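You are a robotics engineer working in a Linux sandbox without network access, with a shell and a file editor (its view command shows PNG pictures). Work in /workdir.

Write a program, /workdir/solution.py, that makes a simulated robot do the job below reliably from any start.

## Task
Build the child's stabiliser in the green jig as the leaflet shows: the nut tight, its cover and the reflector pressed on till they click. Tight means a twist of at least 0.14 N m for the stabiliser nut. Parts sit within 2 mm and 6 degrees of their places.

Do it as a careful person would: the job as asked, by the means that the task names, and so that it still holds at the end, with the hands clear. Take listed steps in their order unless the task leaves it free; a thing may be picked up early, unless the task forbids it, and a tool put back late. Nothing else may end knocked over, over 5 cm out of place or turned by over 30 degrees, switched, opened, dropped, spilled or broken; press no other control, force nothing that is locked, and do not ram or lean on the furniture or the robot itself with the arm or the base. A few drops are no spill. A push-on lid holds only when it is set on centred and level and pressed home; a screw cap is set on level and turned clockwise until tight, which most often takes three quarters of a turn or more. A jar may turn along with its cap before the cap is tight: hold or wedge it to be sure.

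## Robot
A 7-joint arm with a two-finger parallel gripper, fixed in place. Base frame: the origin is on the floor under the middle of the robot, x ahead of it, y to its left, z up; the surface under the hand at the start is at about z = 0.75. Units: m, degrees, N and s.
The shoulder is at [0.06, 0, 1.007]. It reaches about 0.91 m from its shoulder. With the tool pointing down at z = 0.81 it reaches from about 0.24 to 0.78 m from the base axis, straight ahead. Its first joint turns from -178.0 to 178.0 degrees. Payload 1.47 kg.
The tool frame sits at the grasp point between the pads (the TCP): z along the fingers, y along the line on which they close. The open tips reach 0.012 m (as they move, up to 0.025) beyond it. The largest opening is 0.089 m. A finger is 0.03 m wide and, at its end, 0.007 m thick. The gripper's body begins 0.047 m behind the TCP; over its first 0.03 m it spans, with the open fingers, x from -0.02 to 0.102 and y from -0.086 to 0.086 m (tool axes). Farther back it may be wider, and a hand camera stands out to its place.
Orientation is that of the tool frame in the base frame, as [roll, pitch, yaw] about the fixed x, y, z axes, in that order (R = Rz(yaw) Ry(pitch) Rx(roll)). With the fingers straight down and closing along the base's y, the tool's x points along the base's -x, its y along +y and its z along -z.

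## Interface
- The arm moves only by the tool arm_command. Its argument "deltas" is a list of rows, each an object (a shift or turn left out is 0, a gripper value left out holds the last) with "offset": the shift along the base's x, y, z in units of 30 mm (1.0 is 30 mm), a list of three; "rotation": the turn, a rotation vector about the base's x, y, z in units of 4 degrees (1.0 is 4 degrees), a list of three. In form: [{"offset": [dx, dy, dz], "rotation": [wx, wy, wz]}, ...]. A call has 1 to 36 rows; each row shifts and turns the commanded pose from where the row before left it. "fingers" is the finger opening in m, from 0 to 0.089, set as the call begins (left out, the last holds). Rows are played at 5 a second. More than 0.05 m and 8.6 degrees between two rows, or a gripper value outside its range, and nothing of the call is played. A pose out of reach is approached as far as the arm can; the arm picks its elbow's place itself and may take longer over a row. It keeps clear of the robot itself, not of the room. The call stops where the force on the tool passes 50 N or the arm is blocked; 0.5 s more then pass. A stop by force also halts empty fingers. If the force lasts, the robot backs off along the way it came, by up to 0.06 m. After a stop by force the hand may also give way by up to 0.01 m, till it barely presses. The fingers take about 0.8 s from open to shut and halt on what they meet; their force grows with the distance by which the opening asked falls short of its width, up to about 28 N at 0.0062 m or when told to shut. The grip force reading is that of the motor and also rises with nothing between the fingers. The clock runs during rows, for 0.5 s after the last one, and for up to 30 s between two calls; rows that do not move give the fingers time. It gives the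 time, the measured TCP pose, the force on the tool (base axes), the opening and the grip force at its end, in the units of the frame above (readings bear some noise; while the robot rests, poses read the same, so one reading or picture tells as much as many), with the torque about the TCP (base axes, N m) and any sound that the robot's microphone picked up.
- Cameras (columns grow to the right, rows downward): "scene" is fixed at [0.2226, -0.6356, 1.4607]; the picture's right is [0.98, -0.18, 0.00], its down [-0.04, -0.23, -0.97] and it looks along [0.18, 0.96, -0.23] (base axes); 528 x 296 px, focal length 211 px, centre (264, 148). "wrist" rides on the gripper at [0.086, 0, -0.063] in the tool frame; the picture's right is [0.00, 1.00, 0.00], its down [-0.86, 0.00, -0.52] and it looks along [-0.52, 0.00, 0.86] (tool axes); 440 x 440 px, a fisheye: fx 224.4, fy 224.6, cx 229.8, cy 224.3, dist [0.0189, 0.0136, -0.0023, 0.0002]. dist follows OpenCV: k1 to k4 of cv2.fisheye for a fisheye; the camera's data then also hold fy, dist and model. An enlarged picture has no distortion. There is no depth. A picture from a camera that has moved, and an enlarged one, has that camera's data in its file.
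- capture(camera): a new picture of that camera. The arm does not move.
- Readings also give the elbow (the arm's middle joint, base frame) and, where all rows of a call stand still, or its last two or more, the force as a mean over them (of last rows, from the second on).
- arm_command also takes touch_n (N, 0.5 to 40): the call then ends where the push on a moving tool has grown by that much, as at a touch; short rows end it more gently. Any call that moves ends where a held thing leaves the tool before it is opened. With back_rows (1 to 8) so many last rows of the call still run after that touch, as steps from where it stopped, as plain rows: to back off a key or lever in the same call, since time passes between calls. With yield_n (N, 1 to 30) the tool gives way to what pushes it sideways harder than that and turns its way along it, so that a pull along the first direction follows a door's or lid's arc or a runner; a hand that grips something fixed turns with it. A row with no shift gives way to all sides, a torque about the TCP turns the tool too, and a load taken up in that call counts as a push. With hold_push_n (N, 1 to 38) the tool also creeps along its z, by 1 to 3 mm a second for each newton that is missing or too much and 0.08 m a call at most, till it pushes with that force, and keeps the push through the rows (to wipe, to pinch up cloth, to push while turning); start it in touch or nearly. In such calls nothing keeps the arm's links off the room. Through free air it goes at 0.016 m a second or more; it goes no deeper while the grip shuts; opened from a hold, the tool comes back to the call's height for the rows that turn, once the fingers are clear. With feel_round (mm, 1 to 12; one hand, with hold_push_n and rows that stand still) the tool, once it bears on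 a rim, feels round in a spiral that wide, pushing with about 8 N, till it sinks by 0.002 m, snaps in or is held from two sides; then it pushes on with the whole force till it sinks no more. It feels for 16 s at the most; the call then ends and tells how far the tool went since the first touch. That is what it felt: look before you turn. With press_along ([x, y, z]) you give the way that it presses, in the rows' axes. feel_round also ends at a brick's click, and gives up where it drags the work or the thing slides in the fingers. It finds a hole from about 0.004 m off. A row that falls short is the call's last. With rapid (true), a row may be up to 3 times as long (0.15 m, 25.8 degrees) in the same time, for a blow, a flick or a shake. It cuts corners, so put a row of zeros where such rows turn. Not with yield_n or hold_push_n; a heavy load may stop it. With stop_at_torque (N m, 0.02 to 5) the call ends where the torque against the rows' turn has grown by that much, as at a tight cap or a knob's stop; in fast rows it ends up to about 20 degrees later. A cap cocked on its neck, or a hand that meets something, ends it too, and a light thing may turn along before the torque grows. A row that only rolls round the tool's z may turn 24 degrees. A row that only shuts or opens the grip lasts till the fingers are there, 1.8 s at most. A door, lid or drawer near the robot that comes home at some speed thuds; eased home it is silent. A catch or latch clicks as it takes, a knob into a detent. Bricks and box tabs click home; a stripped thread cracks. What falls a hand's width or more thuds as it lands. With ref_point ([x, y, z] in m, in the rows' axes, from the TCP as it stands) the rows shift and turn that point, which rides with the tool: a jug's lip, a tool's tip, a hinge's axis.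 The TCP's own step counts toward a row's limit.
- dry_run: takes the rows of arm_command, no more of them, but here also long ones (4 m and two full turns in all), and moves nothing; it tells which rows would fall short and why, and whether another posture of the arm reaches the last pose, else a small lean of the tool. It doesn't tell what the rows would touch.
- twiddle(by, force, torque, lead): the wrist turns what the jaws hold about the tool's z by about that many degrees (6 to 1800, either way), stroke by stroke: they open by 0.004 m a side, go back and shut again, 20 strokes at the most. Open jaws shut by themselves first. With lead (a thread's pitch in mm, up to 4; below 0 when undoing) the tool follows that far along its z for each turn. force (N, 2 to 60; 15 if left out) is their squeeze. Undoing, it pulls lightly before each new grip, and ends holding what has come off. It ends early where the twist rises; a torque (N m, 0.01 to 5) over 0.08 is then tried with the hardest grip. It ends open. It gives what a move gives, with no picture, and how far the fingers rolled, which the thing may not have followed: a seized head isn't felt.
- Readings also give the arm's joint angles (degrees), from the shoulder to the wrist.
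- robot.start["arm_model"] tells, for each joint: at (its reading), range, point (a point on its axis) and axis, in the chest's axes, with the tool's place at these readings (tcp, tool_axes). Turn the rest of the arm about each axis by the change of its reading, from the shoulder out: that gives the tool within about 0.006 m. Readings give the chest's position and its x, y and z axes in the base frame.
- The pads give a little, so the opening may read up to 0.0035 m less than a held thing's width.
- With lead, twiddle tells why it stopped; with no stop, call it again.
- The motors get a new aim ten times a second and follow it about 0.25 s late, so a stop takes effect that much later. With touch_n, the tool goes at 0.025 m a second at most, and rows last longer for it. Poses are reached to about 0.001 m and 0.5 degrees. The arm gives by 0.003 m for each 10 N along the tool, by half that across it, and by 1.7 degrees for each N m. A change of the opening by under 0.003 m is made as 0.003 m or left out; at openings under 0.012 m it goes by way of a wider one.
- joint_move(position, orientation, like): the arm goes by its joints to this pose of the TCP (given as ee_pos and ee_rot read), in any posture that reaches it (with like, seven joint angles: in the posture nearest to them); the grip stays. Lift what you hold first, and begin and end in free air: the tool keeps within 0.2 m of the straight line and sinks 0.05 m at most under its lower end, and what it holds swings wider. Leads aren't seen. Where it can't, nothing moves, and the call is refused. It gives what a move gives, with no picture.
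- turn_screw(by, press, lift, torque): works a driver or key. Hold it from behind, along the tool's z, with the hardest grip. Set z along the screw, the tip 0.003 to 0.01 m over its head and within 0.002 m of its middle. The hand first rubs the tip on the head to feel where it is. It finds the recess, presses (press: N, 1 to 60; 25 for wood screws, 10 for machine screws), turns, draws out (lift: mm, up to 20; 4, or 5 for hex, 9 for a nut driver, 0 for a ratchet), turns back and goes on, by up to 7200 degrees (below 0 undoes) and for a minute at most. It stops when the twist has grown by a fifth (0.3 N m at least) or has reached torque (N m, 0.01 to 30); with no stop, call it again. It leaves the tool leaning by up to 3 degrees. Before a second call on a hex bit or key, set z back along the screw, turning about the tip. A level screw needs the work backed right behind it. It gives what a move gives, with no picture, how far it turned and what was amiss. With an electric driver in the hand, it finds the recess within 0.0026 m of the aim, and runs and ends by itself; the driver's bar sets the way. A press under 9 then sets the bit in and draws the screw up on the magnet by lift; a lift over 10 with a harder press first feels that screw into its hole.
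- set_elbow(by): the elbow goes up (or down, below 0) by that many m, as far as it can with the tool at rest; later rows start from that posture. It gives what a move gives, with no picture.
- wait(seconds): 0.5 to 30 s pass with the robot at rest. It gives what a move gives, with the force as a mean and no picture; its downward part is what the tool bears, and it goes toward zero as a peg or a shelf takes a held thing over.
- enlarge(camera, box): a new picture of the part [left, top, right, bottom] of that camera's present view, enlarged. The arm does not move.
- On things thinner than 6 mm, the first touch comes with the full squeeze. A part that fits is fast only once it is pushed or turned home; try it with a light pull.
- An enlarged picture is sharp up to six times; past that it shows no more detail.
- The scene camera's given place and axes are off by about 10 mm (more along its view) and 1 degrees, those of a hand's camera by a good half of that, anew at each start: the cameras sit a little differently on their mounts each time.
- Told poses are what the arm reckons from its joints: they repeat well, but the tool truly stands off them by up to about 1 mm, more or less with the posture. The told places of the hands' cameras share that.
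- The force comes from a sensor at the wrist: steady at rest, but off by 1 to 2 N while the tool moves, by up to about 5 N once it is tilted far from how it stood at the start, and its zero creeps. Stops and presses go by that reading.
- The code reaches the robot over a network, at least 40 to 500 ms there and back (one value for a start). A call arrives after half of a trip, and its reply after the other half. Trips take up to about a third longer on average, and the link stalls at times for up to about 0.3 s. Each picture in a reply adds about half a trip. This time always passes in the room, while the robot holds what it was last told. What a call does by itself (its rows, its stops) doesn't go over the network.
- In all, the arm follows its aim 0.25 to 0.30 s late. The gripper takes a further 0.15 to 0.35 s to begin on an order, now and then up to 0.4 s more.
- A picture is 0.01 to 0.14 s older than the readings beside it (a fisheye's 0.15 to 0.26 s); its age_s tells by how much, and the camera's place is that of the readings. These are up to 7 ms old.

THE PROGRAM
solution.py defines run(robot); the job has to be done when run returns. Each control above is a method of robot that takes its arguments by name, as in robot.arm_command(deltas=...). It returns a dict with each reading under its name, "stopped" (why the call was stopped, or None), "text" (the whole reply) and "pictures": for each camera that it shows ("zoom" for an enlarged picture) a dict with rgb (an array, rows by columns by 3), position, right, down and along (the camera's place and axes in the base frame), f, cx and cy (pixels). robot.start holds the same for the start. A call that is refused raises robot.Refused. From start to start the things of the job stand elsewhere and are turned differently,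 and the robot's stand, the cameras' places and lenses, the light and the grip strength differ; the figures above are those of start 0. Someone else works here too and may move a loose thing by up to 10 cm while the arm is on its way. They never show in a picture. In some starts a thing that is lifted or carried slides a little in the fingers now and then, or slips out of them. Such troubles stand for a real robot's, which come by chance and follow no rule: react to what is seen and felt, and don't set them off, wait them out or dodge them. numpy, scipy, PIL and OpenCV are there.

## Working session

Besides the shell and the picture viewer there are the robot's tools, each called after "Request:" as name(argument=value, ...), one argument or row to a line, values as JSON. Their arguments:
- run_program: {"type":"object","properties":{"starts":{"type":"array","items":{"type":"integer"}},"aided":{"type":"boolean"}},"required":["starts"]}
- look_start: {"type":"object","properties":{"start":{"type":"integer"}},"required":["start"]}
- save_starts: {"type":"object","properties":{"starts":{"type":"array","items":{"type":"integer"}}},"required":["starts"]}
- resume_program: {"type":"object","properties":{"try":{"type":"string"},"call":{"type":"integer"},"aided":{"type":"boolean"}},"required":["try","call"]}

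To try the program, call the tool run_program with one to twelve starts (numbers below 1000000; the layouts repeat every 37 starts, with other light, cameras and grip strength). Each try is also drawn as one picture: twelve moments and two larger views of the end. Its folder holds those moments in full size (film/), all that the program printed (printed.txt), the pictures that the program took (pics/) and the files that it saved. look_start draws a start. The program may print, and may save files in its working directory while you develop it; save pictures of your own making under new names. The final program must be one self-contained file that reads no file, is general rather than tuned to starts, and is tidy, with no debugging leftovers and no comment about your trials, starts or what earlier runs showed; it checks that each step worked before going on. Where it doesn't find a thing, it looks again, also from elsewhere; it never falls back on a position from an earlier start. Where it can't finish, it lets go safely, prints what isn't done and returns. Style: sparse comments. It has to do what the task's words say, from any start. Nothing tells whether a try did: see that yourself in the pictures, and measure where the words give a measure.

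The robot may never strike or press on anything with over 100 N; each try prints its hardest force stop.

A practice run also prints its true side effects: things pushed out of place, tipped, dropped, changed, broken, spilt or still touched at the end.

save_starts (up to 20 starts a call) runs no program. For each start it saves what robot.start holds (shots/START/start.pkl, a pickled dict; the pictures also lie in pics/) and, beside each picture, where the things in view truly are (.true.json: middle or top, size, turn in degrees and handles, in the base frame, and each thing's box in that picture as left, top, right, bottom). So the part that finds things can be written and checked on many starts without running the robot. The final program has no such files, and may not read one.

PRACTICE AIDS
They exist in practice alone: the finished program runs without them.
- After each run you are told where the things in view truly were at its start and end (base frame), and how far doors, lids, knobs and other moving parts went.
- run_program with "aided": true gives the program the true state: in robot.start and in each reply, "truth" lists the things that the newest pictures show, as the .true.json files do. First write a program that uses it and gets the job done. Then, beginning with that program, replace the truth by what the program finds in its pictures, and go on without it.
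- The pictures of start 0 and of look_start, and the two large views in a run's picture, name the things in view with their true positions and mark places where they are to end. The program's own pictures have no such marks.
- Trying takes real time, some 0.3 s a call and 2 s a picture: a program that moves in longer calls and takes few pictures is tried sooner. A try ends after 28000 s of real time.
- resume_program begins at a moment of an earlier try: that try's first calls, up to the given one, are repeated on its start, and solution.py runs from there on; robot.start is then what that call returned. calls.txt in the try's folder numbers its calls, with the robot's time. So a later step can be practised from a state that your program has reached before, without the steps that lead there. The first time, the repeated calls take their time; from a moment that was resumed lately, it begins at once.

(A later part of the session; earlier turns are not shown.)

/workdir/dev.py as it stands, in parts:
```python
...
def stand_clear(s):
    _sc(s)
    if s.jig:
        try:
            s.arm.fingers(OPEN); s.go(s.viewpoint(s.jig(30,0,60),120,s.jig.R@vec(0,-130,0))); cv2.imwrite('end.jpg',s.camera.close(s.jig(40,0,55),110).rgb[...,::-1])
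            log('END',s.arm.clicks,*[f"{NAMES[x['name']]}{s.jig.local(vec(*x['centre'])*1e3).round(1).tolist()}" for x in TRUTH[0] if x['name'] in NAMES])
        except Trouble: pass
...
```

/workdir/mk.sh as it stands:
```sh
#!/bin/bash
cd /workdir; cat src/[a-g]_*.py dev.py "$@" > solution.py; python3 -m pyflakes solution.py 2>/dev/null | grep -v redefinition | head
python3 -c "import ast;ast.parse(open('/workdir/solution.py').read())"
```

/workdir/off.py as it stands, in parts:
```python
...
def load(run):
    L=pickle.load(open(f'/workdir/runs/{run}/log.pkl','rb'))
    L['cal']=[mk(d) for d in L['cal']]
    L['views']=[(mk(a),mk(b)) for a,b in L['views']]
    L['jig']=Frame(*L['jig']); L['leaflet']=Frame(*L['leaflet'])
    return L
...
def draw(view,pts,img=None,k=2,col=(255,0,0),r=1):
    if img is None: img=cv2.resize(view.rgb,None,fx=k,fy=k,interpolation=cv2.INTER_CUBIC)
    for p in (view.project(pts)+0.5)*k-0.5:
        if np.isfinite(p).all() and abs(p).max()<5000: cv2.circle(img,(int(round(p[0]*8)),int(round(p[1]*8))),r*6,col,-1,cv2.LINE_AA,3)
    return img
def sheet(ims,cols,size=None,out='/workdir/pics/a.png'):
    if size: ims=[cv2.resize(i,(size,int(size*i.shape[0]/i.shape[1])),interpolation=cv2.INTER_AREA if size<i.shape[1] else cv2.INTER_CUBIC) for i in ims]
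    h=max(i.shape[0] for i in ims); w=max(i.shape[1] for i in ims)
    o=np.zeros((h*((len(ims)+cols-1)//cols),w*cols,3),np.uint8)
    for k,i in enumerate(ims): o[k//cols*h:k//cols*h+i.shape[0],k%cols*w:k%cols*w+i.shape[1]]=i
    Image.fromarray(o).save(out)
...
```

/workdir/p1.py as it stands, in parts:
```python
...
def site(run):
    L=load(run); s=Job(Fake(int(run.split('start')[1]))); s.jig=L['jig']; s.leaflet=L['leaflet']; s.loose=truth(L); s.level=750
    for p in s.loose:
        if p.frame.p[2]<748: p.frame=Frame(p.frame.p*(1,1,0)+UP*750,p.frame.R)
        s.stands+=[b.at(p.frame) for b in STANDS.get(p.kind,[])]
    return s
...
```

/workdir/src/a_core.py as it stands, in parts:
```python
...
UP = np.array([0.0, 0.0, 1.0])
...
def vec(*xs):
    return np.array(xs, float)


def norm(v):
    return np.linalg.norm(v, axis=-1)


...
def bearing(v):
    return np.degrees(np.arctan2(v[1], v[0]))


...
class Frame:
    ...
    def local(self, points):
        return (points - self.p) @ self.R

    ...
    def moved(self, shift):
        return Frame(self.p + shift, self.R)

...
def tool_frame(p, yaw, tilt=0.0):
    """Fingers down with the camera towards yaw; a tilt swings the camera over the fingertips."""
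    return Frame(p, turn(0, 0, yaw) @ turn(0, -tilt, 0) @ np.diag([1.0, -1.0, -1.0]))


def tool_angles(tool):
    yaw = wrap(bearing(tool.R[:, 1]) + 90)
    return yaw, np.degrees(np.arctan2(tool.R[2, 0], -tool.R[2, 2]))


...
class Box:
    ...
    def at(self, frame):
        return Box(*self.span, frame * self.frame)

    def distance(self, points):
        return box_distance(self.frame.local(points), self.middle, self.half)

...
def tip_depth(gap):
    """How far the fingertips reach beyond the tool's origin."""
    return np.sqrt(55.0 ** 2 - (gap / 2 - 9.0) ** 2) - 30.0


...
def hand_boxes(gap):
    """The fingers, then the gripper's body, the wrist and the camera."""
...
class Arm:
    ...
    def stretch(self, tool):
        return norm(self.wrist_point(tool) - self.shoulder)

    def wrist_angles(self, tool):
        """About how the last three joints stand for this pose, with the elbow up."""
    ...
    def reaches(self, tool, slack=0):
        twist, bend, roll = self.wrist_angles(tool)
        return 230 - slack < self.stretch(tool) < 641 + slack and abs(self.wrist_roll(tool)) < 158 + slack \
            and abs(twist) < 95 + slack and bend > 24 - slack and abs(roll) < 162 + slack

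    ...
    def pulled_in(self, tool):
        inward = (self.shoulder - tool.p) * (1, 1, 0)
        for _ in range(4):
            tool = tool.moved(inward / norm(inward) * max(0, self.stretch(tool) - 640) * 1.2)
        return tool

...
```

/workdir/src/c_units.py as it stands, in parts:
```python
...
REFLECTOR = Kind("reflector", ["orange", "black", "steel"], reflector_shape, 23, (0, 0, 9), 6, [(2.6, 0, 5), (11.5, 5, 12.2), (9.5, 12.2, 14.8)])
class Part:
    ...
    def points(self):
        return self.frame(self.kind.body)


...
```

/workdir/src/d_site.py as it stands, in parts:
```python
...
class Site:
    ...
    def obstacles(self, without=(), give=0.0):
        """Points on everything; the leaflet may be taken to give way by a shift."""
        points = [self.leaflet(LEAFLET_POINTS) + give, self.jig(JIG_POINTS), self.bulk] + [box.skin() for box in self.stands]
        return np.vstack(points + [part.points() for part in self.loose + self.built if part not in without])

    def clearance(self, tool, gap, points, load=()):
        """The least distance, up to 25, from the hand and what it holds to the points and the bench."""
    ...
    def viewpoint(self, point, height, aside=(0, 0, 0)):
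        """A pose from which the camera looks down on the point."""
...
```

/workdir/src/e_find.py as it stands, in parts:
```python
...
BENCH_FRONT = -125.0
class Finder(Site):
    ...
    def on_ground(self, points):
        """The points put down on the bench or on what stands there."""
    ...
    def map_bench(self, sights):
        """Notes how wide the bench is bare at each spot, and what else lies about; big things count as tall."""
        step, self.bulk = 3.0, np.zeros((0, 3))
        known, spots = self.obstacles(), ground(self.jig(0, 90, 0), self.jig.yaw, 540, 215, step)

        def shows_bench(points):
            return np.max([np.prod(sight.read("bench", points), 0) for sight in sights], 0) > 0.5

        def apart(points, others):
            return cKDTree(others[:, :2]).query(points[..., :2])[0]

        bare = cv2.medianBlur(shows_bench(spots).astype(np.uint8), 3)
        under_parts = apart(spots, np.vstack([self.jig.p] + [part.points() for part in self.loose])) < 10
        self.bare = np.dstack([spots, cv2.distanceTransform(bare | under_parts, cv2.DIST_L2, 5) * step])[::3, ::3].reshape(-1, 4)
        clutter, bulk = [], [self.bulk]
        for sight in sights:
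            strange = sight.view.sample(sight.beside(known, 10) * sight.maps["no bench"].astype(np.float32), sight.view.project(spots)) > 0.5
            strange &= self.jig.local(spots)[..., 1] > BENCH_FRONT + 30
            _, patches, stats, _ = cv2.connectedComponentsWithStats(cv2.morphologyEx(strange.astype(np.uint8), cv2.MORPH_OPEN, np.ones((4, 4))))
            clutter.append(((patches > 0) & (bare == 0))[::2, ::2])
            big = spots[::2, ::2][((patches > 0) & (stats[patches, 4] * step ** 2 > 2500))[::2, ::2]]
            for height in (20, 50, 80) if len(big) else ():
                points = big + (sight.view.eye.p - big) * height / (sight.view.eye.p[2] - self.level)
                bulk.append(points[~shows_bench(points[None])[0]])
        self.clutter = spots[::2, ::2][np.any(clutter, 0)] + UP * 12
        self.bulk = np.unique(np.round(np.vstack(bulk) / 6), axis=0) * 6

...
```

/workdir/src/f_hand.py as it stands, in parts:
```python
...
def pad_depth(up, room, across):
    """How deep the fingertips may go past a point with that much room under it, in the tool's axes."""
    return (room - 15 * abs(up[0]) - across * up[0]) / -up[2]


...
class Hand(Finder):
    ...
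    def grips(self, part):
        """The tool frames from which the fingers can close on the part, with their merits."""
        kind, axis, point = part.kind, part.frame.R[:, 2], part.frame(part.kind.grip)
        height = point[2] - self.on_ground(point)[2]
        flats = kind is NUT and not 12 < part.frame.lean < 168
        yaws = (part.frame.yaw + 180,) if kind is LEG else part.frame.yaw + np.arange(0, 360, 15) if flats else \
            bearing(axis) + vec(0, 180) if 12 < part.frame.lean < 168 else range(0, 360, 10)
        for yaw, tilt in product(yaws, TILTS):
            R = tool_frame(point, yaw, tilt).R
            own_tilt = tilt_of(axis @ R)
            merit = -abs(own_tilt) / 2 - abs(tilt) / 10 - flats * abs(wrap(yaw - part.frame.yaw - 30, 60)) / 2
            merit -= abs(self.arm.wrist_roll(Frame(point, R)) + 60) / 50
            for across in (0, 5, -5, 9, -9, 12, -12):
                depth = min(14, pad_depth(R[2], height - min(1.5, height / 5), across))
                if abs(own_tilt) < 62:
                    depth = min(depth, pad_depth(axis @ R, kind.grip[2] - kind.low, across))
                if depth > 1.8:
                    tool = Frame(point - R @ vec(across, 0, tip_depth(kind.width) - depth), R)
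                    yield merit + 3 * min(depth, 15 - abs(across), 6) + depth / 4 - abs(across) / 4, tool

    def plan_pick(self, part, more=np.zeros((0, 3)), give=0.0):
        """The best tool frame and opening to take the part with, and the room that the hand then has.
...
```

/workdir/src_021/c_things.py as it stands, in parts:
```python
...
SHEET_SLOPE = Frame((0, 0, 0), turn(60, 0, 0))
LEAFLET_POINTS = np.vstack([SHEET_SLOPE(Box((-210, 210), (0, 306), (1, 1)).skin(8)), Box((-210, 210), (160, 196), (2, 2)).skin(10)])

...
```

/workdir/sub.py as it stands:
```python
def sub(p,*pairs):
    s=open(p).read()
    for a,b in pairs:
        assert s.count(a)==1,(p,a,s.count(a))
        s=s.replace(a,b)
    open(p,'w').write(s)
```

```bash
cd /workdir && python3 - <<'E'
from sub import sub
sub('src/f_hand.py',("        height = point[2] - self.on_ground(point)[2]\n","        height = max(2.5, point[2] - self.on_ground(point)[2])\n"))
E
cat t4.py; cat off.py; cat p1.py; ls runs | tail -20; tail -5 runs/024_start7/log.txt; grep -n "" runs/024_start5/calls.txt | sed -n 1,5p
```

```text
from off import *
from p1 import *
ims=[]
for run in ('009_start0','010_start16'):
    s=site(run); L=load(run)
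    s.bench_tint=L['tint'] if 'tint' in L else None
    if s.bench_tint is None: s.read_bench(L['views'][4][0])
    S=[s.sight(b) for a,b in L['views']]
    t=time.time(); s.map_bench(S); print(time.time()-t,len(s.bulk),len(s.clutter))
    img=np.zeros((430,1080,3),np.uint8)
    def put(P,c,r):
        for u,v,_ in s.jig.local(P): cv2.circle(img,(int(u+540),int(305-v)),r,c,-1)
    put(s.bare[s.bare[:,3]>0,:3],(90,70,40),4); b=s.bulk; s.bulk=b[:0]; put(s.obstacles(),(0,160,0),2); put(s.clutter,(200,200,200),2)
    for z,c in ((20,(0,0,255)),(50,(255,0,255)),(80,(255,0,0))): put(b[abs(b[:,2]-750-z)<8],c,1)
    ims.append(img)
sheet(ims,1,800)
import pickle,glob,sys,time
for f in sorted(glob.glob('/workdir/src/*.py')): exec(compile(open(f).read(),f,'exec'))
np.set_printoptions(precision=2,suppress=True,linewidth=170)
from PIL import Image
def mk(d):
    v=View.__new__(View)
    v.rgb=d['rgb']; v.smooth=cv2.GaussianBlur(v.rgb.astype(np.float32),(0,0),0.8)
    v.told=Frame(*d['told']); v.eye=Frame(*d['eye']); v.tool=Frame(*d['tool']); v.gap=d['gap']; v.focal=d['focal']; v.centre=d['centre']; v.dist=d['dist']
    return v
def load(run):
    L=pickle.load(open(f'/workdir/runs/{run}/log.pkl','rb'))
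    L['cal']=[mk(d) for d in L['cal']]
    L['views']=[(mk(a),mk(b)) for a,b in L['views']]
    L['jig']=Frame(*L['jig']); L['leaflet']=Frame(*L['leaflet'])
    return L
RUNS=['009_start0']+[f'010_start{k}' for k in (1,2,4,7,8,9,12,13,16,18)]
def draw(view,pts,img=None,k=2,col=(255,0,0),r=1):
    if img is None: img=cv2.resize(view.rgb,None,fx=k,fy=k,interpolation=cv2.INTER_CUBIC)
    for p in (view.project(pts)+0.5)*k-0.5:
        if np.isfinite(p).all() and abs(p).max()<5000: cv2.circle(img,(int(round(p[0]*8)),int(round(p[1]*8))),r*6,col,-1,cv2.LINE_AA,3)
    return img
def sheet(ims,cols,size=None,out='/workdir/pics/a.png'):
    if size: ims=[cv2.resize(i,(size,int(size*i.shape[0]/i.shape[1])),interpolation=cv2.INTER_AREA if size<i.shape[1] else cv2.INTER_CUBIC) for i in ims]
    h=max(i.shape[0] for i in ims); w=max(i.shape[1] for i in ims)
    o=np.zeros((h*((len(ims)+cols-1)//cols),w*cols,3),np.uint8)
    for k,i in enumerate(ims): o[k//cols*h:k//cols*h+i.shape[0],k%cols*w:k%cols*w+i.shape[1]]=i
    Image.fromarray(o).save(out)
import json
def pic(path,E=Frame((0,0,0)),gap=88):
    d=json.load(open(path+'.json')); d=dict(d); d['rgb']=np.array(Image.open(path+'.png').convert('RGB'))
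    return d
NAMES={'stabiliser axle bolt':BOLT,'stabiliser washer':WASHER,'brass wheel bush':BUSH,'pink stabiliser wheel':WHEEL,'white stabiliser leg':LEG,'stabiliser nut':NUT,'black nut cover':COVER,'round orange reflector':REFLECTOR}
def truth(L):
    o=[]
    for x in L['truth']:
        if x['name'] in NAMES:
            k=NAMES[x['name']]; F=upright((x['centre'][0]*1e3,x['centre'][1]*1e3,x['foot_top_z'][0]*1e3),x['yaw'])
            o.append(Part(k,F*Frame((-76,0,0)) if k is LEG else F))
    return o
def screens(L): return [SHEET.at(L['leaflet']*SHEET_SLOPE),POST.at(L['jig'])]
def survey(run,k):
    d=pickle.load(open(f'/workdir/runs/{run}/survey{k}.pkl','rb')); d['views']=[mk(v) for v in d['views']]; d['jig']=Frame(*d['jig']); d['leaflet']=Frame(*d['leaflet']); return d
def crop(v,p,r,size=300):
    x,y=v.project(p); h=r*v.scale(p); k=size/2/h
    return cv2.warpAffine(v.rgb,np.array([[k,0,size/2-k*x],[0,k,size/2-k*y]]),(size,size),flags=cv2.INTER_CUBIC)
from off import *
class Fake:
    def __init__(s,n): s.start=pickle.load(open(f'shots/{n}/start.pkl','rb'))
def site(run):
    L=load(run); s=Job(Fake(int(run.split('start')[1]))); s.jig=L['jig']; s.leaflet=L['leaflet']; s.loose=truth(L); s.level=750
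    for p in s.loose:
        if p.frame.p[2]<748: p.frame=Frame(p.frame.p*(1,1,0)+UP*750,p.frame.R)
        s.stands+=[b.at(p.frame) for b in STANDS.get(p.kind,[])]
    return s
if __name__=='__main__':
  for run in RUNS:
    s=site(run); arm=s.arm; out=[]; t=time.time()
    for p in list(s.loose):
        k=p.kind; d=np.hypot(*p.frame.p[:2]); tag=f'{k.name[:4]}{d:.0f}'
        try: v=s.viewpoint(p.middle+UP*5,170)
        except Trouble: out.append(tag+' NOVIEW'); continue
        arm.tool=v; pl=s.plan_pick(p)
        if pl is None: out.append(tag+' NOPLAN'+str(s.jig.local(p.frame.p).round())); continue
        arm.gap=pl[1]; goal=pl[0].moved(UP*(p.points()[:,2].max()-p.frame(k.grip)[2]+28))
        try: s.route(goal); tilt=tool_angles(goal)[1]; out+= [tag+f' t{tilt:.0f} room {pl[2]:.0f} xy{pl[0].local(p.frame(k.grip))[:2].round()}'] if abs(tilt)>1 or pl[2]<4 else []
        except Trouble: out.append(tag+f' NOROUTE {np.round(tool_angles(v))} {np.round(tool_angles(goal))} roll {arm.wrist_roll(v):.0f} {arm.wrist_roll(goal):.0f} room {s.clearance(goal,arm.gap,s.obstacles()):.1f}')
        arm.gap=88
    print(run[4:],' | '.join(out),round(time.time()-t))
015_start8
016_start4
017_start13
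017_start2
017_start5
017_start9
018_start13
018_start5
019_start5
020_start13
020_start7
021_start7
022_start0
022_start13
022_start7
022_start9
023_start5
023_start7
024_start5
024_start7
      push 4 foot [42.4  0.1 57.8] F [-0.6 -0.6  1. ] gap 22.7
      reply 708.5  {'heard': 'snap'} 
      push 30 foot [42.8  1.1 56.2] F [-7.7 -7.6 20.4] gap 22.7
     o089 find_on_axis reflector 0.87 [42.7  0.2 56.3] lean 1 moved [ 0.   0.2 -0.3]
[712s] press_home reflector
1:1 1.6 s arm_command
2:2 4.7 s joint_move
3:3 6.3 s wait
4:4 6.8 s capture
5:5 9.9 s joint_move
```

```bash
cd /workdir && sed -i 's/s.viewpoint(s.jig(30,0,60),120,s.jig.R@vec(0,-130,0))/s.viewpoint(s.jig(30,0,60),150,s.jig.R@vec(0,-95,0))/' dev.py && cat > t10.py <<'E'
from off import *
from p1 import *
run='010_start16'
s=site(run); L=load(run)
ims=[]
for a,b in L['views'][-3:]:
    ims.append(draw(b,s.leaflet(LEAFLET_POINTS)[::7],k=1))
sheet(ims,3,500)
E
python3 t10.py
```

```text
(no output)
```

View /workdir/pics/a.png

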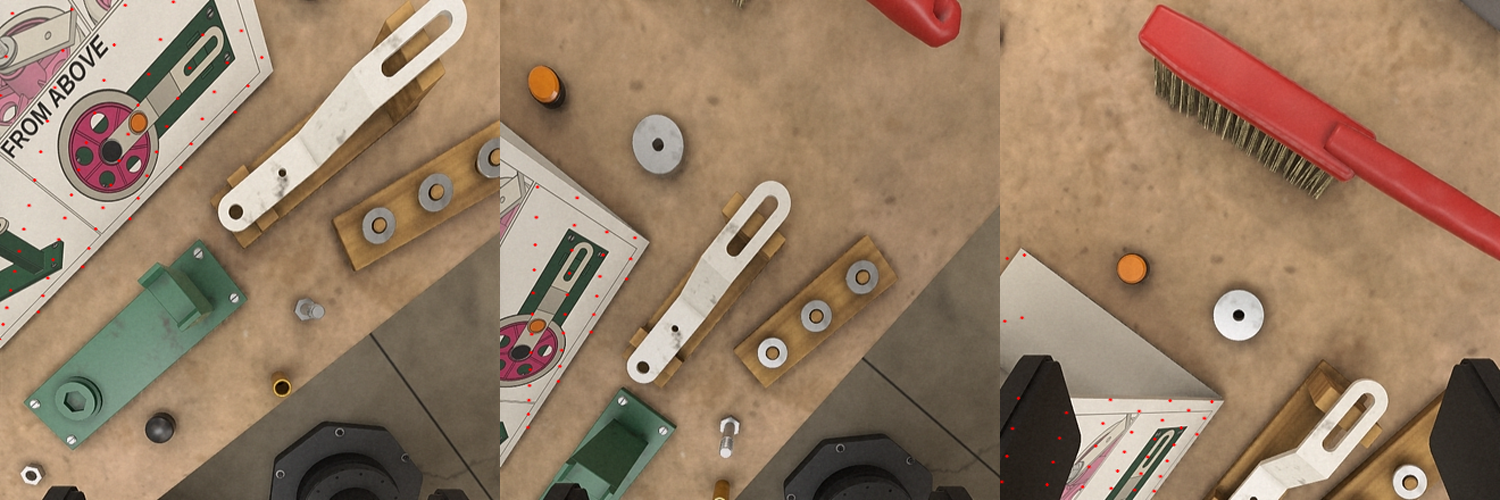

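```bash
cd /workdir && python3 - <<'E'
from sub import sub
sub('src/c_things.py',("LEAFLET_POINTS = np.vstack(","LEAFLET_FOOT = Box((-210, 210), (0, 196), (0, 2))\nLEAFLET_POINTS = np.vstack("))
sub('src/e_find.py',("            strange &= self.jig.local(spots)[..., 1] > BENCH_FRONT + 30\n","            strange &= (self.jig.local(spots)[..., 1] > BENCH_FRONT + 30) & (LEAFLET_FOOT.at(self.leaflet).distance(spots) > 8)\n"))
E
python3 t4.py; python3 p1.py
```

```text
0.2047712802886963 676 298
0.17590761184692383 666 329
start0 whee753 t10 room 8 xy[-9.  0.] 3
start1 whee852 t30 room 8 xy[-9. -0.] | nut715 t0 room 1 xy[12. -0.] 12
start2 bush715 t-10 room 8 xy[0. 0.] | whee747 t10 room 8 xy[-9.  0.] | refl633 t0 room 1 xy[-12.  -9.] 16
start4 bolt766 t10 room 8 xy[-0.  0.] | refl860 NOPLAN[335. 180.   1.] 2
start7  2
start8 whee845 t30 room 8 xy[-9. -0.] 4
start9 bolt810 t30 room 8 xy[ 9. -0.] | nut763 t10 room 5 xy[-9.  0.] 3
start12  4
start13 whee812 t30 room 8 xy[-9.  0.] | cove812 t52 room 4 xy[-9.  0.] | refl923 NOPLAN[352. 207.   1.] 3
start16 whee883 t45 room 8 xy[-9. -0.] | refl913 NOPLAN[319. 192.   0.] 2
start18 cove596 t0 room 1 xy[ 12. -18.] | refl597 t0 room 1 xy[-12.   0.] 44
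```

View /workdir/pics/a.png

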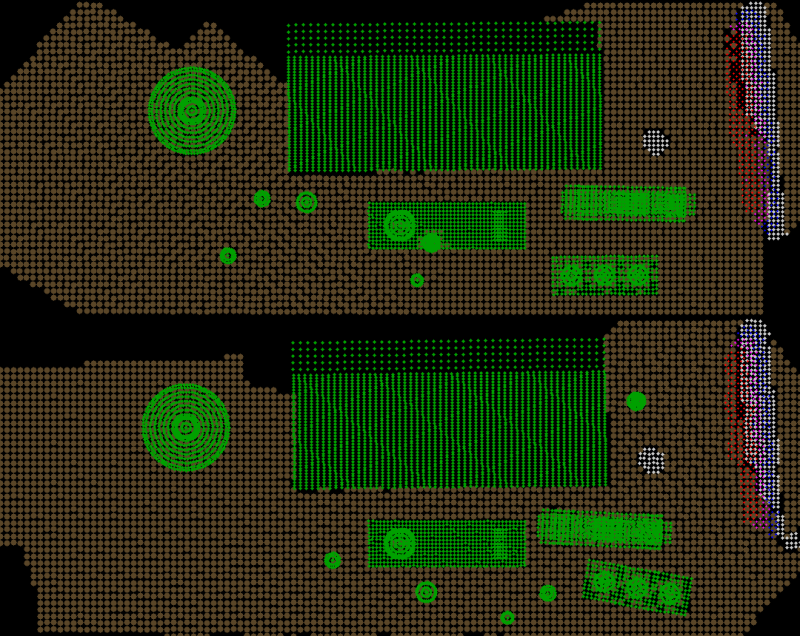

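```bash
cd /workdir && grep -H "plan_pick.*reflector" runs/0{1[3-9],2}*/log.txt | cut -c1-200; cat > t11.py <<'E'
from p1 import *
for run in ('010_start4','010_start13','010_start16'):
    s=site(run); arm=s.arm
    p=[p for p in s.loose if p.kind is REFLECTOR][0]
    arm.tool=s.viewpoint(p.middle+UP*5,170)
    print(run,p.frame.p,'leaflet local',s.leaflet.local(p.frame.p),'shoulder in leaflet',s.leaflet.local(arm.shoulder), 'lean',p.frame.lean)
    aside=(s.leaflet(0,80,0)-p.middle)*(1,1,0)
    for g in (0,5,10,20,40,200):
        pl=s.plan_pick(p,give=g*aside/norm(aside))
        print('  give',g,pl and (np.round(tool_angles(pl[0])),pl[1:],np.round(arm.wrist_angles(pl[0])),round(arm.stretch(pl[0])),pl[0].local(p.frame(p.kind.grip))))
E
python3 t11.py
```

```text
runs/020_start13/log.txt:  plan_pick cpu 9.7 reflector angles [90.  0.] gap 37 room 1.8 pad [12.  -0.  20.9]
runs/020_start7/log.txt:  plan_pick cpu 37.4 reflector None
runs/020_start7/log.txt:  plan_pick cpu 1.1 reflector angles [130.   0.] gap 37 room 5.7 pad [ 0.   0.  20.9]
runs/020_start7/log.txt:  plan_pick cpu 0.1 reflector angles [120.   0.] gap 37 room 8.0 pad [ 0.  0. 21.]
runs/020_start7/log.txt:  plan_pick cpu 0.1 reflector angles [120.   0.] gap 37 room 8.0 pad [ 0.  0. 21.]
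runs/020_start7/log.txt:  plan_pick cpu 0.1 reflector angles [120.   0.] gap 37 room 8.0 pad [ 0.  0. 21.]
runs/021_start7/log.txt:  plan_pick cpu 32.5 reflector None
runs/021_start7/log.txt:  plan_pick cpu 0.9 reflector angles [130.   0.] gap 37 room 5.7 pad [ 0.   0.  20.9]
runs/021_start7/log.txt:  plan_pick cpu 0.8 reflector angles [120.   0.] gap 37 room 5.7 pad [ 0.   0.  20.9]
runs/021_start7/log.txt:  plan_pick cpu 0.1 reflector angles [120.   0.] gap 37 room 8.0 pad [ 0.  0. 21.]
runs/021_start7/log.txt:  plan_pick cpu 0.1 reflector angles [120.   0.] gap 37 room 8.0 pad [ 0.  0. 21.]
runs/021_start7/log.txt:  plan_pick cpu 0.1 reflector angles [120.   0.] gap 37 room 8.0 pad [ 0.  0. 21.]
runs/022_start0/log.txt:  plan_pick cpu 0.8 reflector angles [100.   0.] gap 37 room 5.7 pad [ 0.   0.  20.9]
runs/022_start13/log.txt:  plan_pick cpu 0.0 reflector angles [50. 52.] gap 37 room 8.0 pad [-12.    0.   22.3]
runs/022_start7/log.txt:  plan_pick cpu 0.9 reflector angles [130.   0.] gap 37 room 5.6 pad [ 0.   0.  20.9]
runs/022_start9/log.txt:  plan_pick cpu 0.1 reflector angles [130.   0.] gap 37 room 8.0 pad [ 0.   0.  20.9]
runs/023_start7/log.txt:  plan_pick cpu 18.9 reflector None
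runs/023_start7/log.txt:  plan_pick cpu 1.1 reflector angles [130.   0.] gap 37 room 5.7 pad [ 0.   0.  21.9]
runs/024_start7/log.txt:  plan_pick cpu 21.4 reflector None
runs/024_start7/log.txt:  plan_pick cpu 1.5 reflector angles [130.   0.] gap 37 room 5.6 pad [ 0.   0.  21.9]
runs/024_start7/log.txt:  plan_pick cpu 0.1 reflector angles [120.   0.] gap 37 room 8.0 pad [ 0.   0.  21.9]
runs/024_start7/log.txt:  plan_pick cpu 0.1 reflector angles [120.   0.] gap 37 room 8.0 pad [ 0.   0.  21.9]
runs/024_start7/log.txt:  plan_pick cpu 0.1 reflector angles [120.   0.] gap 37 room 8.0 pad [ 0.   0.  21.9]
runs/024_start7/log.txt:  plan_pick cpu 0.0 reflector angles [120.   0.] gap 37 room 8.0 pad [ 0.   0.  21.9]
010_start4 [789. 343. 750.] leaflet local [278.23  98.9    0.61] shoulder in leaflet [   7.75 -660.09  257.61] lean 8.537736462515939e-07
  give 0 None
  give 5 None
  give 10 None
  give 20 None
  give 40 None
  give 200 None
010_start13 [821. 422. 750.] leaflet local [296.19 124.51   1.05] shoulder in leaflet [  53.4  -710.92  258.05] lean 0.0
  give 0 None
  give 5 None
  give 10 None
  give 20 None
  give 40 None
  give 200 None
010_start16 [822. 398. 750.] leaflet local [252.65 111.76   0.22] shoulder in leaflet [ -14.07 -705.45  257.12] lean 0.0
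  give 0 None
  give 5 None
  give 10 None
  give 20 None
  give 40 None
  give 200 None
```

```bash
cd /workdir && cat > t11.py <<'E'
from p1 import *
for run in ('010_start4','010_start13','010_start16'):
    s=site(run); arm=s.arm
    p=[p for p in s.loose if p.kind is REFLECTOR][0]
    print(run,p.frame.p,'bearing',bearing(p.frame.p-arm.shoulder))
    pts=s.obstacles([p]); out=[]
    for m,t in s.grips(p):
        out.append((arm.stretch(t),m,t))
    out.sort(key=lambda o:o[0])
    for st,m,t in out[:6]:
        print('  ',round(st),round(m,1),np.round(tool_angles(t)),t.local(p.frame(p.kind.grip)),np.round(arm.wrist_angles(t)),arm.reaches(t),arm.reaches(t.moved(UP*40)),[round(s.clearance(arm.pulled_in(t.moved(UP*u)),37,pts),1) for u in (0,15,60,90)],round(s.clearance(t.moved(UP*4),37,p.points()),1))
E
python3 t11.py; diff src_old/c_units.py src/c_units.py | grep -i "^[<>] REFL\|^[<>] *reflector" | cut -c1-200; grep -n "def reaches" -A6 src_old/a_core.py src_021/a_core.py
```

```text
010_start4 [789. 343. 750.] bearing 25.210207039559027
   654 -9.3 [30. 20.] [-12.    -0.    22.84] [ 2. 56. -6.] False False [np.float64(1.1), np.float64(-3.0), np.float64(-6.9), np.float64(-0.5)] 7.0
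   654 -12.9 [-150.  -20.] [12.    0.   22.84] [  2.  56. 174.] False False [np.float64(-2.1), np.float64(-3.0), np.float64(-6.9), np.float64(-0.5)] 7.0
   654 -9.5 [20. 20.] [-12.     0.    22.84] [-2. 56.  7.] False False [np.float64(-5.1), np.float64(-1.8), np.float64(-8.7), np.float64(-5.2)] 7.0
   654 -10.5 [-160.  -20.] [12.   -0.   22.84] [  -2.   56. -173.] False False [np.float64(-5.1), np.float64(-1.8), np.float64(-8.7), np.float64(-5.2)] 7.0
   656 -9.1 [40. 20.] [-12.    -0.    22.84] [  7.  57. -19.] False False [np.float64(-6.1), np.float64(-8.7), np.float64(-4.2), np.float64(10.0)] 7.0
   656 -12.7 [-140.  -20.] [12.    0.   22.84] [  7.  57. 161.] False False [np.float64(-9.7), np.float64(-8.7), np.float64(-4.2), np.float64(10.0)] 7.0
010_start13 [821. 422. 750.] bearing 29.001511598843223
   718 -9.4 [30. 20.] [-12.    -0.    22.84] [ 0. 56. -1.] False False [np.float64(-4.1), np.float64(-0.2), np.float64(16.4), np.float64(25.0)] 7.0
   718 -13.0 [-150.  -20.] [12.    0.   22.84] [  0.  56. 179.] False False [np.float64(-10.1), np.float64(-1.9), np.float64(16.4), np.float64(25.0)] 7.0
   719 -9.6 [20. 20.] [-12.     0.    22.84] [-4. 56. 11.] False False [np.float64(-8.2), np.float64(-3.8), np.float64(12.7), np.float64(25.0)] 7.0
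   719 -10.4 [-160.  -20.] [12.   -0.   22.84] [  -4.   56. -169.] False False [np.float64(-8.2), np.float64(-3.8), np.float64(12.7), np.float64(25.0)] 7.0
   719 -9.2 [40. 20.] [-12.    -0.    22.84] [  5.  56. -14.] False False [np.float64(4.0), np.float64(9.7), np.float64(19.7), np.float64(25.0)] 7.0
   719 -12.8 [-140.  -20.] [12.    0.   22.84] [  5.  56. 166.] False False [np.float64(-13.8), np.float64(-1.8), np.float64(19.7), np.float64(25.0)] 7.0
010_start16 [822. 398. 750.] bearing 27.5725946107219
   707 -9.3 [30. 20.] [-12.    -0.    22.84] [ 1. 56. -3.] False False [np.float64(-14.0), np.float64(-7.6), np.float64(-3.8), np.float64(0.1)] 7.0
   707 -12.9 [-150.  -20.] [12.    0.   22.84] [  1.  56. 177.] False False [np.float64(-14.0), np.float64(-7.6), np.float64(-3.8), np.float64(0.1)] 7.0
   708 -10.4 [-160.  -20.] [12.   -0.   22.84] [  -3.   56. -170.] False False [np.float64(-13.2), np.float64(-12.7), np.float64(-5.9), np.float64(1.7)] 7.0
   708 -9.5 [20. 20.] [-12.     0.    22.84] [-3. 56. 10.] False False [np.float64(-13.2), np.float64(-12.7), np.float64(-5.9), np.float64(1.7)] 7.0
   709 -9.1 [40. 20.] [-12.    -0.    22.84] [  6.  57. -16.] False False [np.float64(-7.4), np.float64(-6.5), np.float64(-1.1), np.float64(4.9)] 7.0
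   709 -12.7 [-140.  -20.] [12.    0.   22.84] [  6.  57. 164.] False False [np.float64(-8.2), np.float64(-6.5), np.float64(-1.1), np.float64(4.9)] 7.0
< REFLECTOR = Kind("reflector", reflector_shape, 11.5, 15, 23, 7.6, (0, 0, 11))
> REFLECTOR = Kind("reflector", ["orange", "black", "steel"], reflector_shape, 23, (0, 0, 9), 6, [(2.6, 0, 5), (11.5, 5, 12.2), (9.5, 12.2, 14.8)])
<     REFLECTOR: [standing(("orange", rings(15, 3, 8)), ("no orange", rings(15, 13)))],
>     REFLECTOR: [standing(("orange", rings(15, 3, 8)), ("no orange", rings(15, 13))),
src_old/a_core.py:216:    def reaches(self, tool):
src_old/a_core.py-217-        return 215 < norm(self.wrist_point(tool) - self.shoulder) < 641 and abs(self.wrist_roll(tool)) < 158
src_old/a_core.py-218-
src_old/a_core.py-219-    def posture(self, tool):
src_old/a_core.py-220-        """Joint angles for the pose with the elbow up."""
src_old/a_core.py-221-        joints = vec(bearing(tool.p - self.shoulder), 20, 0, 90, 0, 70, self.wrist_roll(tool))
src_old/a_core.py-222-        for _ in range(40):
--
src_021/a_core.py:224:    def reaches(self, tool):
src_021/a_core.py-225-        return 215 < self.stretch(tool) < 641 and abs(self.wrist_roll(tool)) < 158
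src_021/a_core.py-226-
src_021/a_core.py-227-    def pulled_in(self, tool):
src_021/a_core.py-228-        inward = (self.shoulder - tool.p) * (1, 1, 0)
src_021/a_core.py-229-        for _ in range(4):
src_021/a_core.py-230-            tool = tool.moved(inward / norm(inward) * max(0, self.stretch(tool) - 640) * 1.2)
```

```bash
cd /workdir && grep -n "def grips" -A24 src_021/f_hand.py; grep -n "^REFLECTOR =" src_021/*.py; grep -H -i "refl" runs/016_start4/log.txt runs/018_start13/log.txt runs/017_start13/log.txt | cut -c1-220 | head -40
```

```text
20:    def grips(self, part):
21-        """The tool frames from which the fingers can close on the part, with their merits."""
22-        kind, axis, point = part.kind, part.frame.R[:, 2], part.frame(part.kind.grip)
23-        height = point[2] - self.on_ground(point)[2]
24-        flats = kind is NUT and not 12 < part.frame.lean < 168
25-        yaws = (part.frame.yaw + 180,) if kind is LEG else part.frame.yaw + np.arange(0, 360, 15) if flats else \
26-            bearing(axis) + vec(0, 180) if 12 < part.frame.lean < 168 else range(0, 360, 10)
27-        for yaw, tilt in product(yaws, TILTS):
28-            R = tool_frame(point, yaw, tilt).R
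29-            own_tilt = tilt_of(axis @ R)
30-            merit = -abs(own_tilt) / 2 - abs(tilt) / 10 - flats * abs(wrap(yaw - part.frame.yaw - 30, 60)) / 2
31-            merit -= abs(self.arm.wrist_roll(Frame(point, R)) + 60) / 50
32-            for across in (0, 5, -5, 9, -9, 12, -12):
33-                depth = min(14, pad_depth(R[2], height - min(1.5, height / 5), across))
34-                if abs(own_tilt) < 62:
35-                    depth = min(depth, pad_depth(axis @ R, kind.grip[2] - kind.low, across))
36-                if depth > 1.8:
37-                    tool = Frame(point - R @ vec(across, 0, tip_depth(kind.width) - depth), R)
38-                    yield merit + 3 * min(depth, 15 - abs(across), 6) + depth / 4 - abs(across) / 4, tool
39-
40-    def plan_pick(self, part, more=np.zeros((0, 3))):
41-        """The best tool frame and opening to take the part with, and the room that the hand then has.
42-        Where it is hemmed in, the hand stands aside and one closing finger sweeps it to the middle."""
43-        arm, width = self.arm, part.kind.width
44-        points, own = np.vstack([self.obstacles([part]), more]), part.points()
src_021/c_units.py:83:REFLECTOR = Kind("reflector", reflector_shape, 23, (0, 0, 10), 6, [(2.6, 0, 5), (11.5, 5, 14.5)])grep: runs/016_start4/log.txt: No such file or directory
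grep: runs/017_start13/log.txt: No such file or directory
```

```bash
cd /workdir && sed -i 's/reflector_shape, 23, (0, 0, 9), 6,/reflector_shape, 23, (0, 0, 10), 6,/' src/c_units.py && python3 - <<'E'
from sub import sub
sub('p1.py',("arm.tool=v; pl=s.plan_pick(p)\n","arm.tool=v; aside=(s.leaflet(0,80,0)-p.middle)*(1,1,0); pl=s.plan_pick(p) or (out.append('GIVE') or s.plan_pick(p,give=10*aside/norm(aside)))\n"))
E
python3 p1.py; ./mk.sh
```

```text
start0 whee753 t10 room 8 xy[-9.  0.] 3
start1 whee852 t30 room 8 xy[-9. -0.] | nut715 t0 room 1 xy[12. -0.] 12
start2 bush715 t-10 room 8 xy[0. 0.] | whee747 t10 room 8 xy[-9.  0.] | refl633 t0 room 1 xy[-12.  -9.] 16
start4 bolt766 t10 room 8 xy[-0.  0.] | refl860 t38 room 8 xy[-12.  -0.] 2
start7  2
start8 whee845 t30 room 8 xy[-9. -0.] | refl772 t0 room 3 xy[-9. -0.] 5
start9 bolt810 t30 room 8 xy[ 9. -0.] | nut763 t10 room 5 xy[-9.  0.] 3
start12  4
start13 whee812 t30 room 8 xy[-9.  0.] | cove812 t52 room 4 xy[-9.  0.] | refl923 t60 room 8 xy[-12.   9.] 4
start16 whee883 t45 room 8 xy[-9. -0.] | GIVE | refl913 NOPLAN[319. 192.   0.] 3
start18 cove596 t0 room 1 xy[ 12. -18.] | refl597 t0 room 1 xy[-12.   0.] 49
```

```bash
cd /workdir && cat > t11.py <<'E'
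from p1 import *
s=site('010_start16'); arm=s.arm
p=[p for p in s.loose if p.kind is REFLECTOR][0]
pts=s.obstacles([p]); pts=pts[norm(pts-p.middle)<420]
point=p.frame(p.kind.grip); out=[]
for yaw in range(-10,50,2):
  for tilt in (52,56,60,64,68,72,76):
    R=tool_frame(point,yaw,tilt).R
    for across in (-12,):
      depth=pad_depth(R[2],4,across)
      for side in (0,9,18,27,-9,-18,-27):
        t=Frame(point-R@vec(across,-side,tip_depth(23)-depth),R)
        st=arm.stretch(t); gap=30+2*abs(side)
        if st<649:
            out.append((min(s.clearance(t,gap,pts),s.clearance(t,23,pts)),st,yaw,tilt,side,depth,*arm.wrist_angles(t),s.clearance(t,gap,pts[:1]+1000)))
out=np.array(sorted(out,reverse=True))
for lim in (635,641,645,648):
    print(lim); print(out[out[:,1]<lim][:4].round(1))
print(s.leaflet.yaw, s.jig.yaw)
E
python3 t11.py
```

```text
635
[[  -4.   622.8   28.    52.    27.     2.7  134.7    2.7 -136.2   22.3]
 [  -4.3  623.9   30.    52.    27.     2.7  111.4    4.  -114.3   22.3]
 [  -4.7  618.6   26.    56.    27.     2.7  178.7    8.9 -178.9   21.7]
 [  -4.9  625.1   32.    52.    27.     2.7   98.8    5.5 -103.1   22.3]]
641
[[  -4.   622.8   28.    52.    27.     2.7  134.7    2.7 -136.2   22.3]
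 [  -4.3  623.9   30.    52.    27.     2.7  111.4    4.  -114.3   22.3]
 [  -4.7  618.6   26.    56.    27.     2.7  178.7    8.9 -178.9   21.7]
 [  -4.9  625.1   32.    52.    27.     2.7   98.8    5.5 -103.1   22.3]]
645
[[  -4.   622.8   28.    52.    27.     2.7  134.7    2.7 -136.2   22.3]
 [  -4.3  623.9   30.    52.    27.     2.7  111.4    4.  -114.3   22.3]
 [  -4.7  618.6   26.    56.    27.     2.7  178.7    8.9 -178.9   21.7]
 [  -4.9  625.1   32.    52.    27.     2.7   98.8    5.5 -103.1   22.3]]
648
[[  -4.   622.8   28.    52.    27.     2.7  134.7    2.7 -136.2   22.3]
 [  -4.3  623.9   30.    52.    27.     2.7  111.4    4.  -114.3   22.3]
 [  -4.7  618.6   26.    56.    27.     2.7  178.7    8.9 -178.9   21.7]
 [  -4.9  625.1   32.    52.    27.     2.7   98.8    5.5 -103.1   22.3]]
-44.35180865925114 -45.00970192372409
```

```bash
cd /workdir && cat > t11.py <<'E'
from p1 import *
s=site('010_start16'); arm=s.arm
p=[p for p in s.loose if p.kind is REFLECTOR][0]
pts=s.obstacles([p]); pts=pts[norm(pts-p.middle)<420]
point=p.frame(p.kind.grip)
print(s.leaflet.local(p.frame.p))
for yaw in range(20,80,5):
  out=[]
  for tilt in (38,45,52,56,60,64,68,72):
    R=tool_frame(point,yaw,tilt).R
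    for across in (-12,):
      depth=pad_depth(R[2],4,across)
      for side in (0,9,18,27,-9,-18,-27):
        t=Frame(point-R@vec(across,-side,tip_depth(23)-depth),R)
        st=arm.stretch(t); gap=30+2*abs(side)
        if st<645:
            loc=t.local(pts); B=hand_boxes(gap); d=np.array([b.distance(loc) for b in B]); k=np.unravel_index(d.argmin(),d.shape)
            out.append((min(s.clearance(t,gap,pts),s.clearance(t,23,pts)),st,yaw,tilt,side,*arm.wrist_angles(t),k[0],*s.jig.local(pts[k[1]])))
  if out: print(np.array(sorted(out,reverse=True))[0].round(0))
E
python3 t11.py
```

```text
[252.65 111.76   0.22]
[  -7.  615.   20.   60.   27. -162.   16.  165.    9.  262.  114.   62.]
[  -5.  618.   25.   56.   27. -176.    9.  176.    9.  277.  134.   96.]
[ -3. 634.  30.  45.  27.  16.  12. -19.   9. 277. 126.  82.]
[ -3. 638.  35.  45.  27.  29.  16. -35.   6. 277. 130.  89.]
[ -5. 640.  40.  45.  18.  36.  19. -45.   6. 277. 130.  89.]
[ -5. 633.  45.  52.  18.  74.  17. -87.   6. 277. 122.  75.]
[  -6.  635.   50.   60.   27.   97.   24. -112.    6.  277.  118.   68.]
[  -4.  642.   55.   60.   27.   85.   29. -102.    6.  277.  115.   62.]
[  -2.  643.   60.   64.   18.   89.   35. -109.   10.  329.   38.   56.]
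[  -4.  644.   65.   60.    0.   78.   39. -102.    6.  277.  115.   62.]
[  -7.  639.   70.   64.  -18.   86.   44. -112.   10.  323.   39.   56.]
[  -9.  643.   75.   64.  -27.   80.   50. -110.    4.  270.  103.   41.]
```

Request:
run_program(
  starts=[1,2,4,5,13,18],
  aided=true,
)

```text
start 1: the program ran to its end; ended at 1170 s after 391 calls; force stops 0; side effects: none; picture: runs/025_start1/film.png
truly, at the start (base frame, m): stabiliser axle bolt middle [0.245, 0.682, 0.782], turned -150.0 degrees; brass wheel bush middle [0.49, 0.337, 0.767], turned -85.0 degrees; pink stabiliser wheel middle [0.338, 0.782, 0.766], turned -37.0 degrees; white stabiliser leg middle [0.701, 0.295, 0.79], turned -50.0 degrees; black nut cover middle [0.249, 0.602, 0.759], turned 150.0 degrees
truly, at the end (base frame, m): pink stabiliser wheel middle [0.46, 0.487, 0.788], turned 7.0 degrees; stabiliser washer middle [0.46, 0.488, 0.807], turned -2.0 degrees; white stabiliser leg middle [0.514, 0.434, 0.828], turned -45.0 degrees; stabiliser washer middle [0.46, 0.488, 0.813], turned 19.0 degrees; black nut cover middle [0.46, 0.488, 0.824], turned 154.0 degrees; round orange reflector middle [0.49, 0.458, 0.814], turned 102.0 degrees; stabiliser leaflet middle [0.628, 0.571, 0.883], turned -45.0 degrees; washer peg board middle [0.655, 0.228, 0.762], turned -37.0 degrees; leg rest middle [0.697, 0.3, 0.778], turned -50.0 degrees; reflector rest middle [0.778, 0.325, 0.756], turned -45.0 degrees; hand brush middle [0.884, 0.248, 0.789], turned 50.0 degrees
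bolt: the fingers met something beside the nut
bolt: the fingers met something beside the nut
wheel: the move ended early
leg: the leg is not where it seemed to be
The stabiliser is built.

start 2: the program ran to its end; ended at 780 s after 324 calls; force stops 0; side effects: none; picture: runs/025_start2/film.png
truly, at the start (base frame, m): stabiliser axle bolt middle [0.325, 0.552, 0.782], turned -26.0 degrees; stabiliser washer middle [0.579, 0.141, 0.771], turned -53.0 degrees; brass wheel bush middle [0.378, 0.607, 0.767], turned 52.0 degrees; pink stabiliser wheel middle [0.244, 0.706, 0.766], turned 43.0 degrees; stabiliser washer middle [0.606, 0.105, 0.771], turned -53.0 degrees; white stabiliser leg middle [0.677, 0.168, 0.79], turned -55.0 degrees; stabiliser washer middle [0.634, 0.069, 0.771], turned -53.0 degrees; stabiliser nut middle [0.318, 0.487, 0.754], turned 50.0 degrees; black nut cover middle [0.421, 0.274, 0.759], turned 119.0 degrees; washer peg board middle [0.606, 0.105, 0.762], turned -53.0 degrees
truly, at the end (base frame, m): pink stabiliser wheel middle [0.424, 0.382, 0.788], turned 44.0 degrees; stabiliser washer middle [0.424, 0.382, 0.807], turned -11.0 degrees; white stabiliser leg middle [0.479, 0.328, 0.828], turned -45.0 degrees; stabiliser washer middle [0.425, 0.382, 0.813], turned 13.0 degrees; black nut cover middle [0.424, 0.382, 0.824], turned -178.0 degrees; round orange reflector middle [0.454, 0.352, 0.814], turned 65.0 degrees; stabiliser leaflet middle [0.592, 0.464, 0.883], turned -45.0 degrees; washer peg board middle [0.606, 0.105, 0.762], turned -53.0 degrees; leg rest middle [0.674, 0.172, 0.778], turned -55.0 degrees; reflector rest middle [0.743, 0.219, 0.756], turned -45.0 degrees
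reflector: the reflector has left its seat
The stabiliser is built.

start 4: the program ran to its end; ended at 697 s after 279 calls; force stops 0; side effects: none; picture: runs/025_start4/film.png
truly, at the start (base frame, m): stabiliser axle bolt middle [0.217, 0.735, 0.782], turned -33.0 degrees; stabiliser washer middle [0.596, 0.212, 0.771], turned -43.0 degrees; brass wheel bush middle [0.332, 0.538, 0.767], turned -13.0 degrees; pink stabiliser wheel middle [0.281, 0.638, 0.766], turned -132.0 degrees; stabiliser washer middle [0.629, 0.181, 0.771], turned -43.0 degrees; white stabiliser leg middle [0.646, 0.278, 0.79], turned -42.0 degrees; stabiliser washer middle [0.661, 0.15, 0.771], turned -43.0 degrees; stabiliser nut middle [0.334, 0.462, 0.754], turned -31.0 degrees; black nut cover middle [0.426, 0.343, 0.759], turned 152.0 degrees; washer peg board middle [0.629, 0.181, 0.762], turned -43.0 degrees
truly, at the end (base frame, m): pink stabiliser wheel middle [0.424, 0.452, 0.788], turned -130.0 degrees; stabiliser washer middle [0.424, 0.453, 0.807], turned -19.0 degrees; white stabiliser leg middle [0.478, 0.399, 0.828], turned -45.0 degrees; stabiliser washer middle [0.425, 0.453, 0.813], turned 14.0 degrees; black nut cover middle [0.424, 0.452, 0.824], turned -151.0 degrees; round orange reflector middle [0.454, 0.423, 0.814], turned -71.0 degrees; stabiliser leaflet middle [0.592, 0.535, 0.883], turned -45.0 degrees; leg rest middle [0.642, 0.282, 0.778], turned -42.0 degrees; washer peg board middle [0.63, 0.181, 0.762], turned -44.0 degrees; reflector rest middle [0.743, 0.29, 0.756], turned -45.0 degrees; hand brush middle [0.849, 0.212, 0.789], turned 50.0 degrees
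The stabiliser is built.

start 5: the program ran to its end; ended at 882 s after 300 calls; force stops 0; side effects: none; picture: runs/025_start5/film.png
truly, at the start (base frame, m): stabiliser axle bolt middle [0.492, 0.379, 0.782], turned 101.0 degrees; stabiliser washer middle [0.524, 0.187, 0.771], turned -49.0 degrees; brass wheel bush middle [0.32, 0.443, 0.767], turned 44.0 degrees; pink stabiliser wheel middle [0.205, 0.668, 0.766], turned -126.0 degrees; stabiliser washer middle [0.554, 0.153, 0.771], turned -49.0 degrees; white stabiliser leg middle [0.638, 0.206, 0.79], turned -54.0 degrees; stabiliser washer middle [0.584, 0.119, 0.771], turned -49.0 degrees; stabiliser nut middle [0.275, 0.532, 0.754], turned -111.0 degrees; black nut cover middle [0.168, 0.55, 0.759], turned 66.0 degrees; round orange reflector middle [0.469, 0.235, 0.757], turned -53.0 degrees
truly, at the end (base frame, m): pink stabiliser wheel middle [0.389, 0.417, 0.788], turned -135.0 degrees; stabiliser washer middle [0.389, 0.417, 0.807], turned -9.0 degrees; white stabiliser leg middle [0.443, 0.363, 0.828], turned -45.0 degrees; stabiliser washer middle [0.389, 0.417, 0.813], turned 27.0 degrees; black nut cover middle [0.389, 0.417, 0.824], turned 64.0 degrees; round orange reflector middle [0.419, 0.387, 0.814], turned -37.0 degrees; stabiliser leaflet middle [0.556, 0.5, 0.883], turned -45.0 degrees; washer peg board middle [0.554, 0.153, 0.762], turned -49.0 degrees; leg rest middle [0.635, 0.211, 0.778], turned -54.0 degrees; reflector rest middle [0.707, 0.255, 0.756], turned -45.0 degrees; hand brush middle [0.813, 0.177, 0.789], turned 50.0 degrees
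cover: the cover is not in the fingers
The stabiliser is built.

start 13: the program ran to its end; ended at 808 s after 299 calls; force stops 0; side effects: none; picture: runs/025_start13/film.png
truly, at the start (base frame, m): stabiliser axle bolt middle [0.431, 0.414, 0.782], turned 42.0 degrees; stabiliser washer middle [0.527, 0.315, 0.771], turned -35.0 degrees; brass wheel bush middle [0.354, 0.478, 0.767], turned -90.0 degrees; pink stabiliser wheel middle [0.211, 0.784, 0.766], turned -103.0 degrees; stabiliser washer middle [0.564, 0.289, 0.771], turned -35.0 degrees; white stabiliser leg middle [0.648, 0.341, 0.79], turned -54.0 degrees; stabiliser nut middle [0.395, 0.616, 0.754], turned -59.0 degrees; black nut cover middle [0.366, 0.725, 0.759], turned 17.0 degrees
truly, at the end (base frame, m): pink stabiliser wheel middle [0.424, 0.524, 0.788], turned -51.0 degrees; stabiliser washer middle [0.424, 0.523, 0.807], turned -11.0 degrees; white stabiliser leg middle [0.479, 0.469, 0.828], turned -45.0 degrees; stabiliser washer middle [0.424, 0.523, 0.813], turned 11.0 degrees; black nut cover middle [0.424, 0.523, 0.824], turned 133.0 degrees; round orange reflector middle [0.455, 0.493, 0.814], turned -115.0 degrees; stabiliser leaflet middle [0.592, 0.606, 0.883], turned -45.0 degrees; washer peg board middle [0.564, 0.289, 0.762], turned -35.0 degrees; leg rest middle [0.645, 0.346, 0.778], turned -54.0 degrees; reflector rest middle [0.743, 0.36, 0.756], turned -45.0 degrees; hand brush middle [0.849, 0.283, 0.789], turned 50.0 degrees
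The stabiliser is built.

start 18: the program ran to its end; ended at 847 s after 301 calls; force stops 0; side effects: none; picture: runs/025_start18/film.png
truly, at the start (base frame, m): stabiliser axle bolt middle [0.433, 0.2, 0.782], turned -127.0 degrees; stabiliser washer middle [0.556, 0.088, 0.771], turned -38.0 degrees; brass wheel bush middle [0.381, 0.387, 0.767], turned 134.0 degrees; pink stabiliser wheel middle [0.344, 0.598, 0.766], turned -97.0 degrees; stabiliser washer middle [0.591, 0.06, 0.771], turned -38.0 degrees; white stabiliser leg middle [0.663, 0.108, 0.79], turned -36.0 degrees; stabiliser washer middle [0.627, 0.032, 0.771], turned -38.0 degrees; stabiliser nut middle [0.335, 0.32, 0.754], turned -152.0 degrees; black nut cover middle [0.531, 0.271, 0.759], turned -62.0 degrees; stabiliser leaflet middle [0.592, 0.394, 0.883], turned -45.0 degrees; washer peg board middle [0.591, 0.06, 0.762], turned -38.0 degrees; leg rest middle [0.658, 0.111, 0.778], turned -36.0 degrees; reflector rest middle [0.742, 0.148, 0.756], turned -45.0 degrees
truly, at the end (base frame, m): pink stabiliser wheel middle [0.424, 0.311, 0.788], turned -86.0 degrees; stabiliser washer middle [0.424, 0.311, 0.807], turned -14.0 degrees; white stabiliser leg middle [0.478, 0.257, 0.828], turned -45.0 degrees; stabiliser washer middle [0.424, 0.311, 0.813], turned 27.0 degrees; black nut cover middle [0.424, 0.311, 0.824], turned -148.0 degrees; round orange reflector middle [0.454, 0.281, 0.814], turned 18.0 degrees; stabiliser leaflet middle [0.592, 0.394, 0.883], turned -45.0 degrees; washer peg board middle [0.591, 0.06, 0.762], turned -38.0 degrees; leg rest middle [0.658, 0.111, 0.778], turned -36.0 degrees; reflector rest middle [0.742, 0.148,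 0.756], turned -45.0 degrees; hand brush middle [0.849, 0.071, 0.789], turned 50.0 degrees
The stabiliser is built.
```

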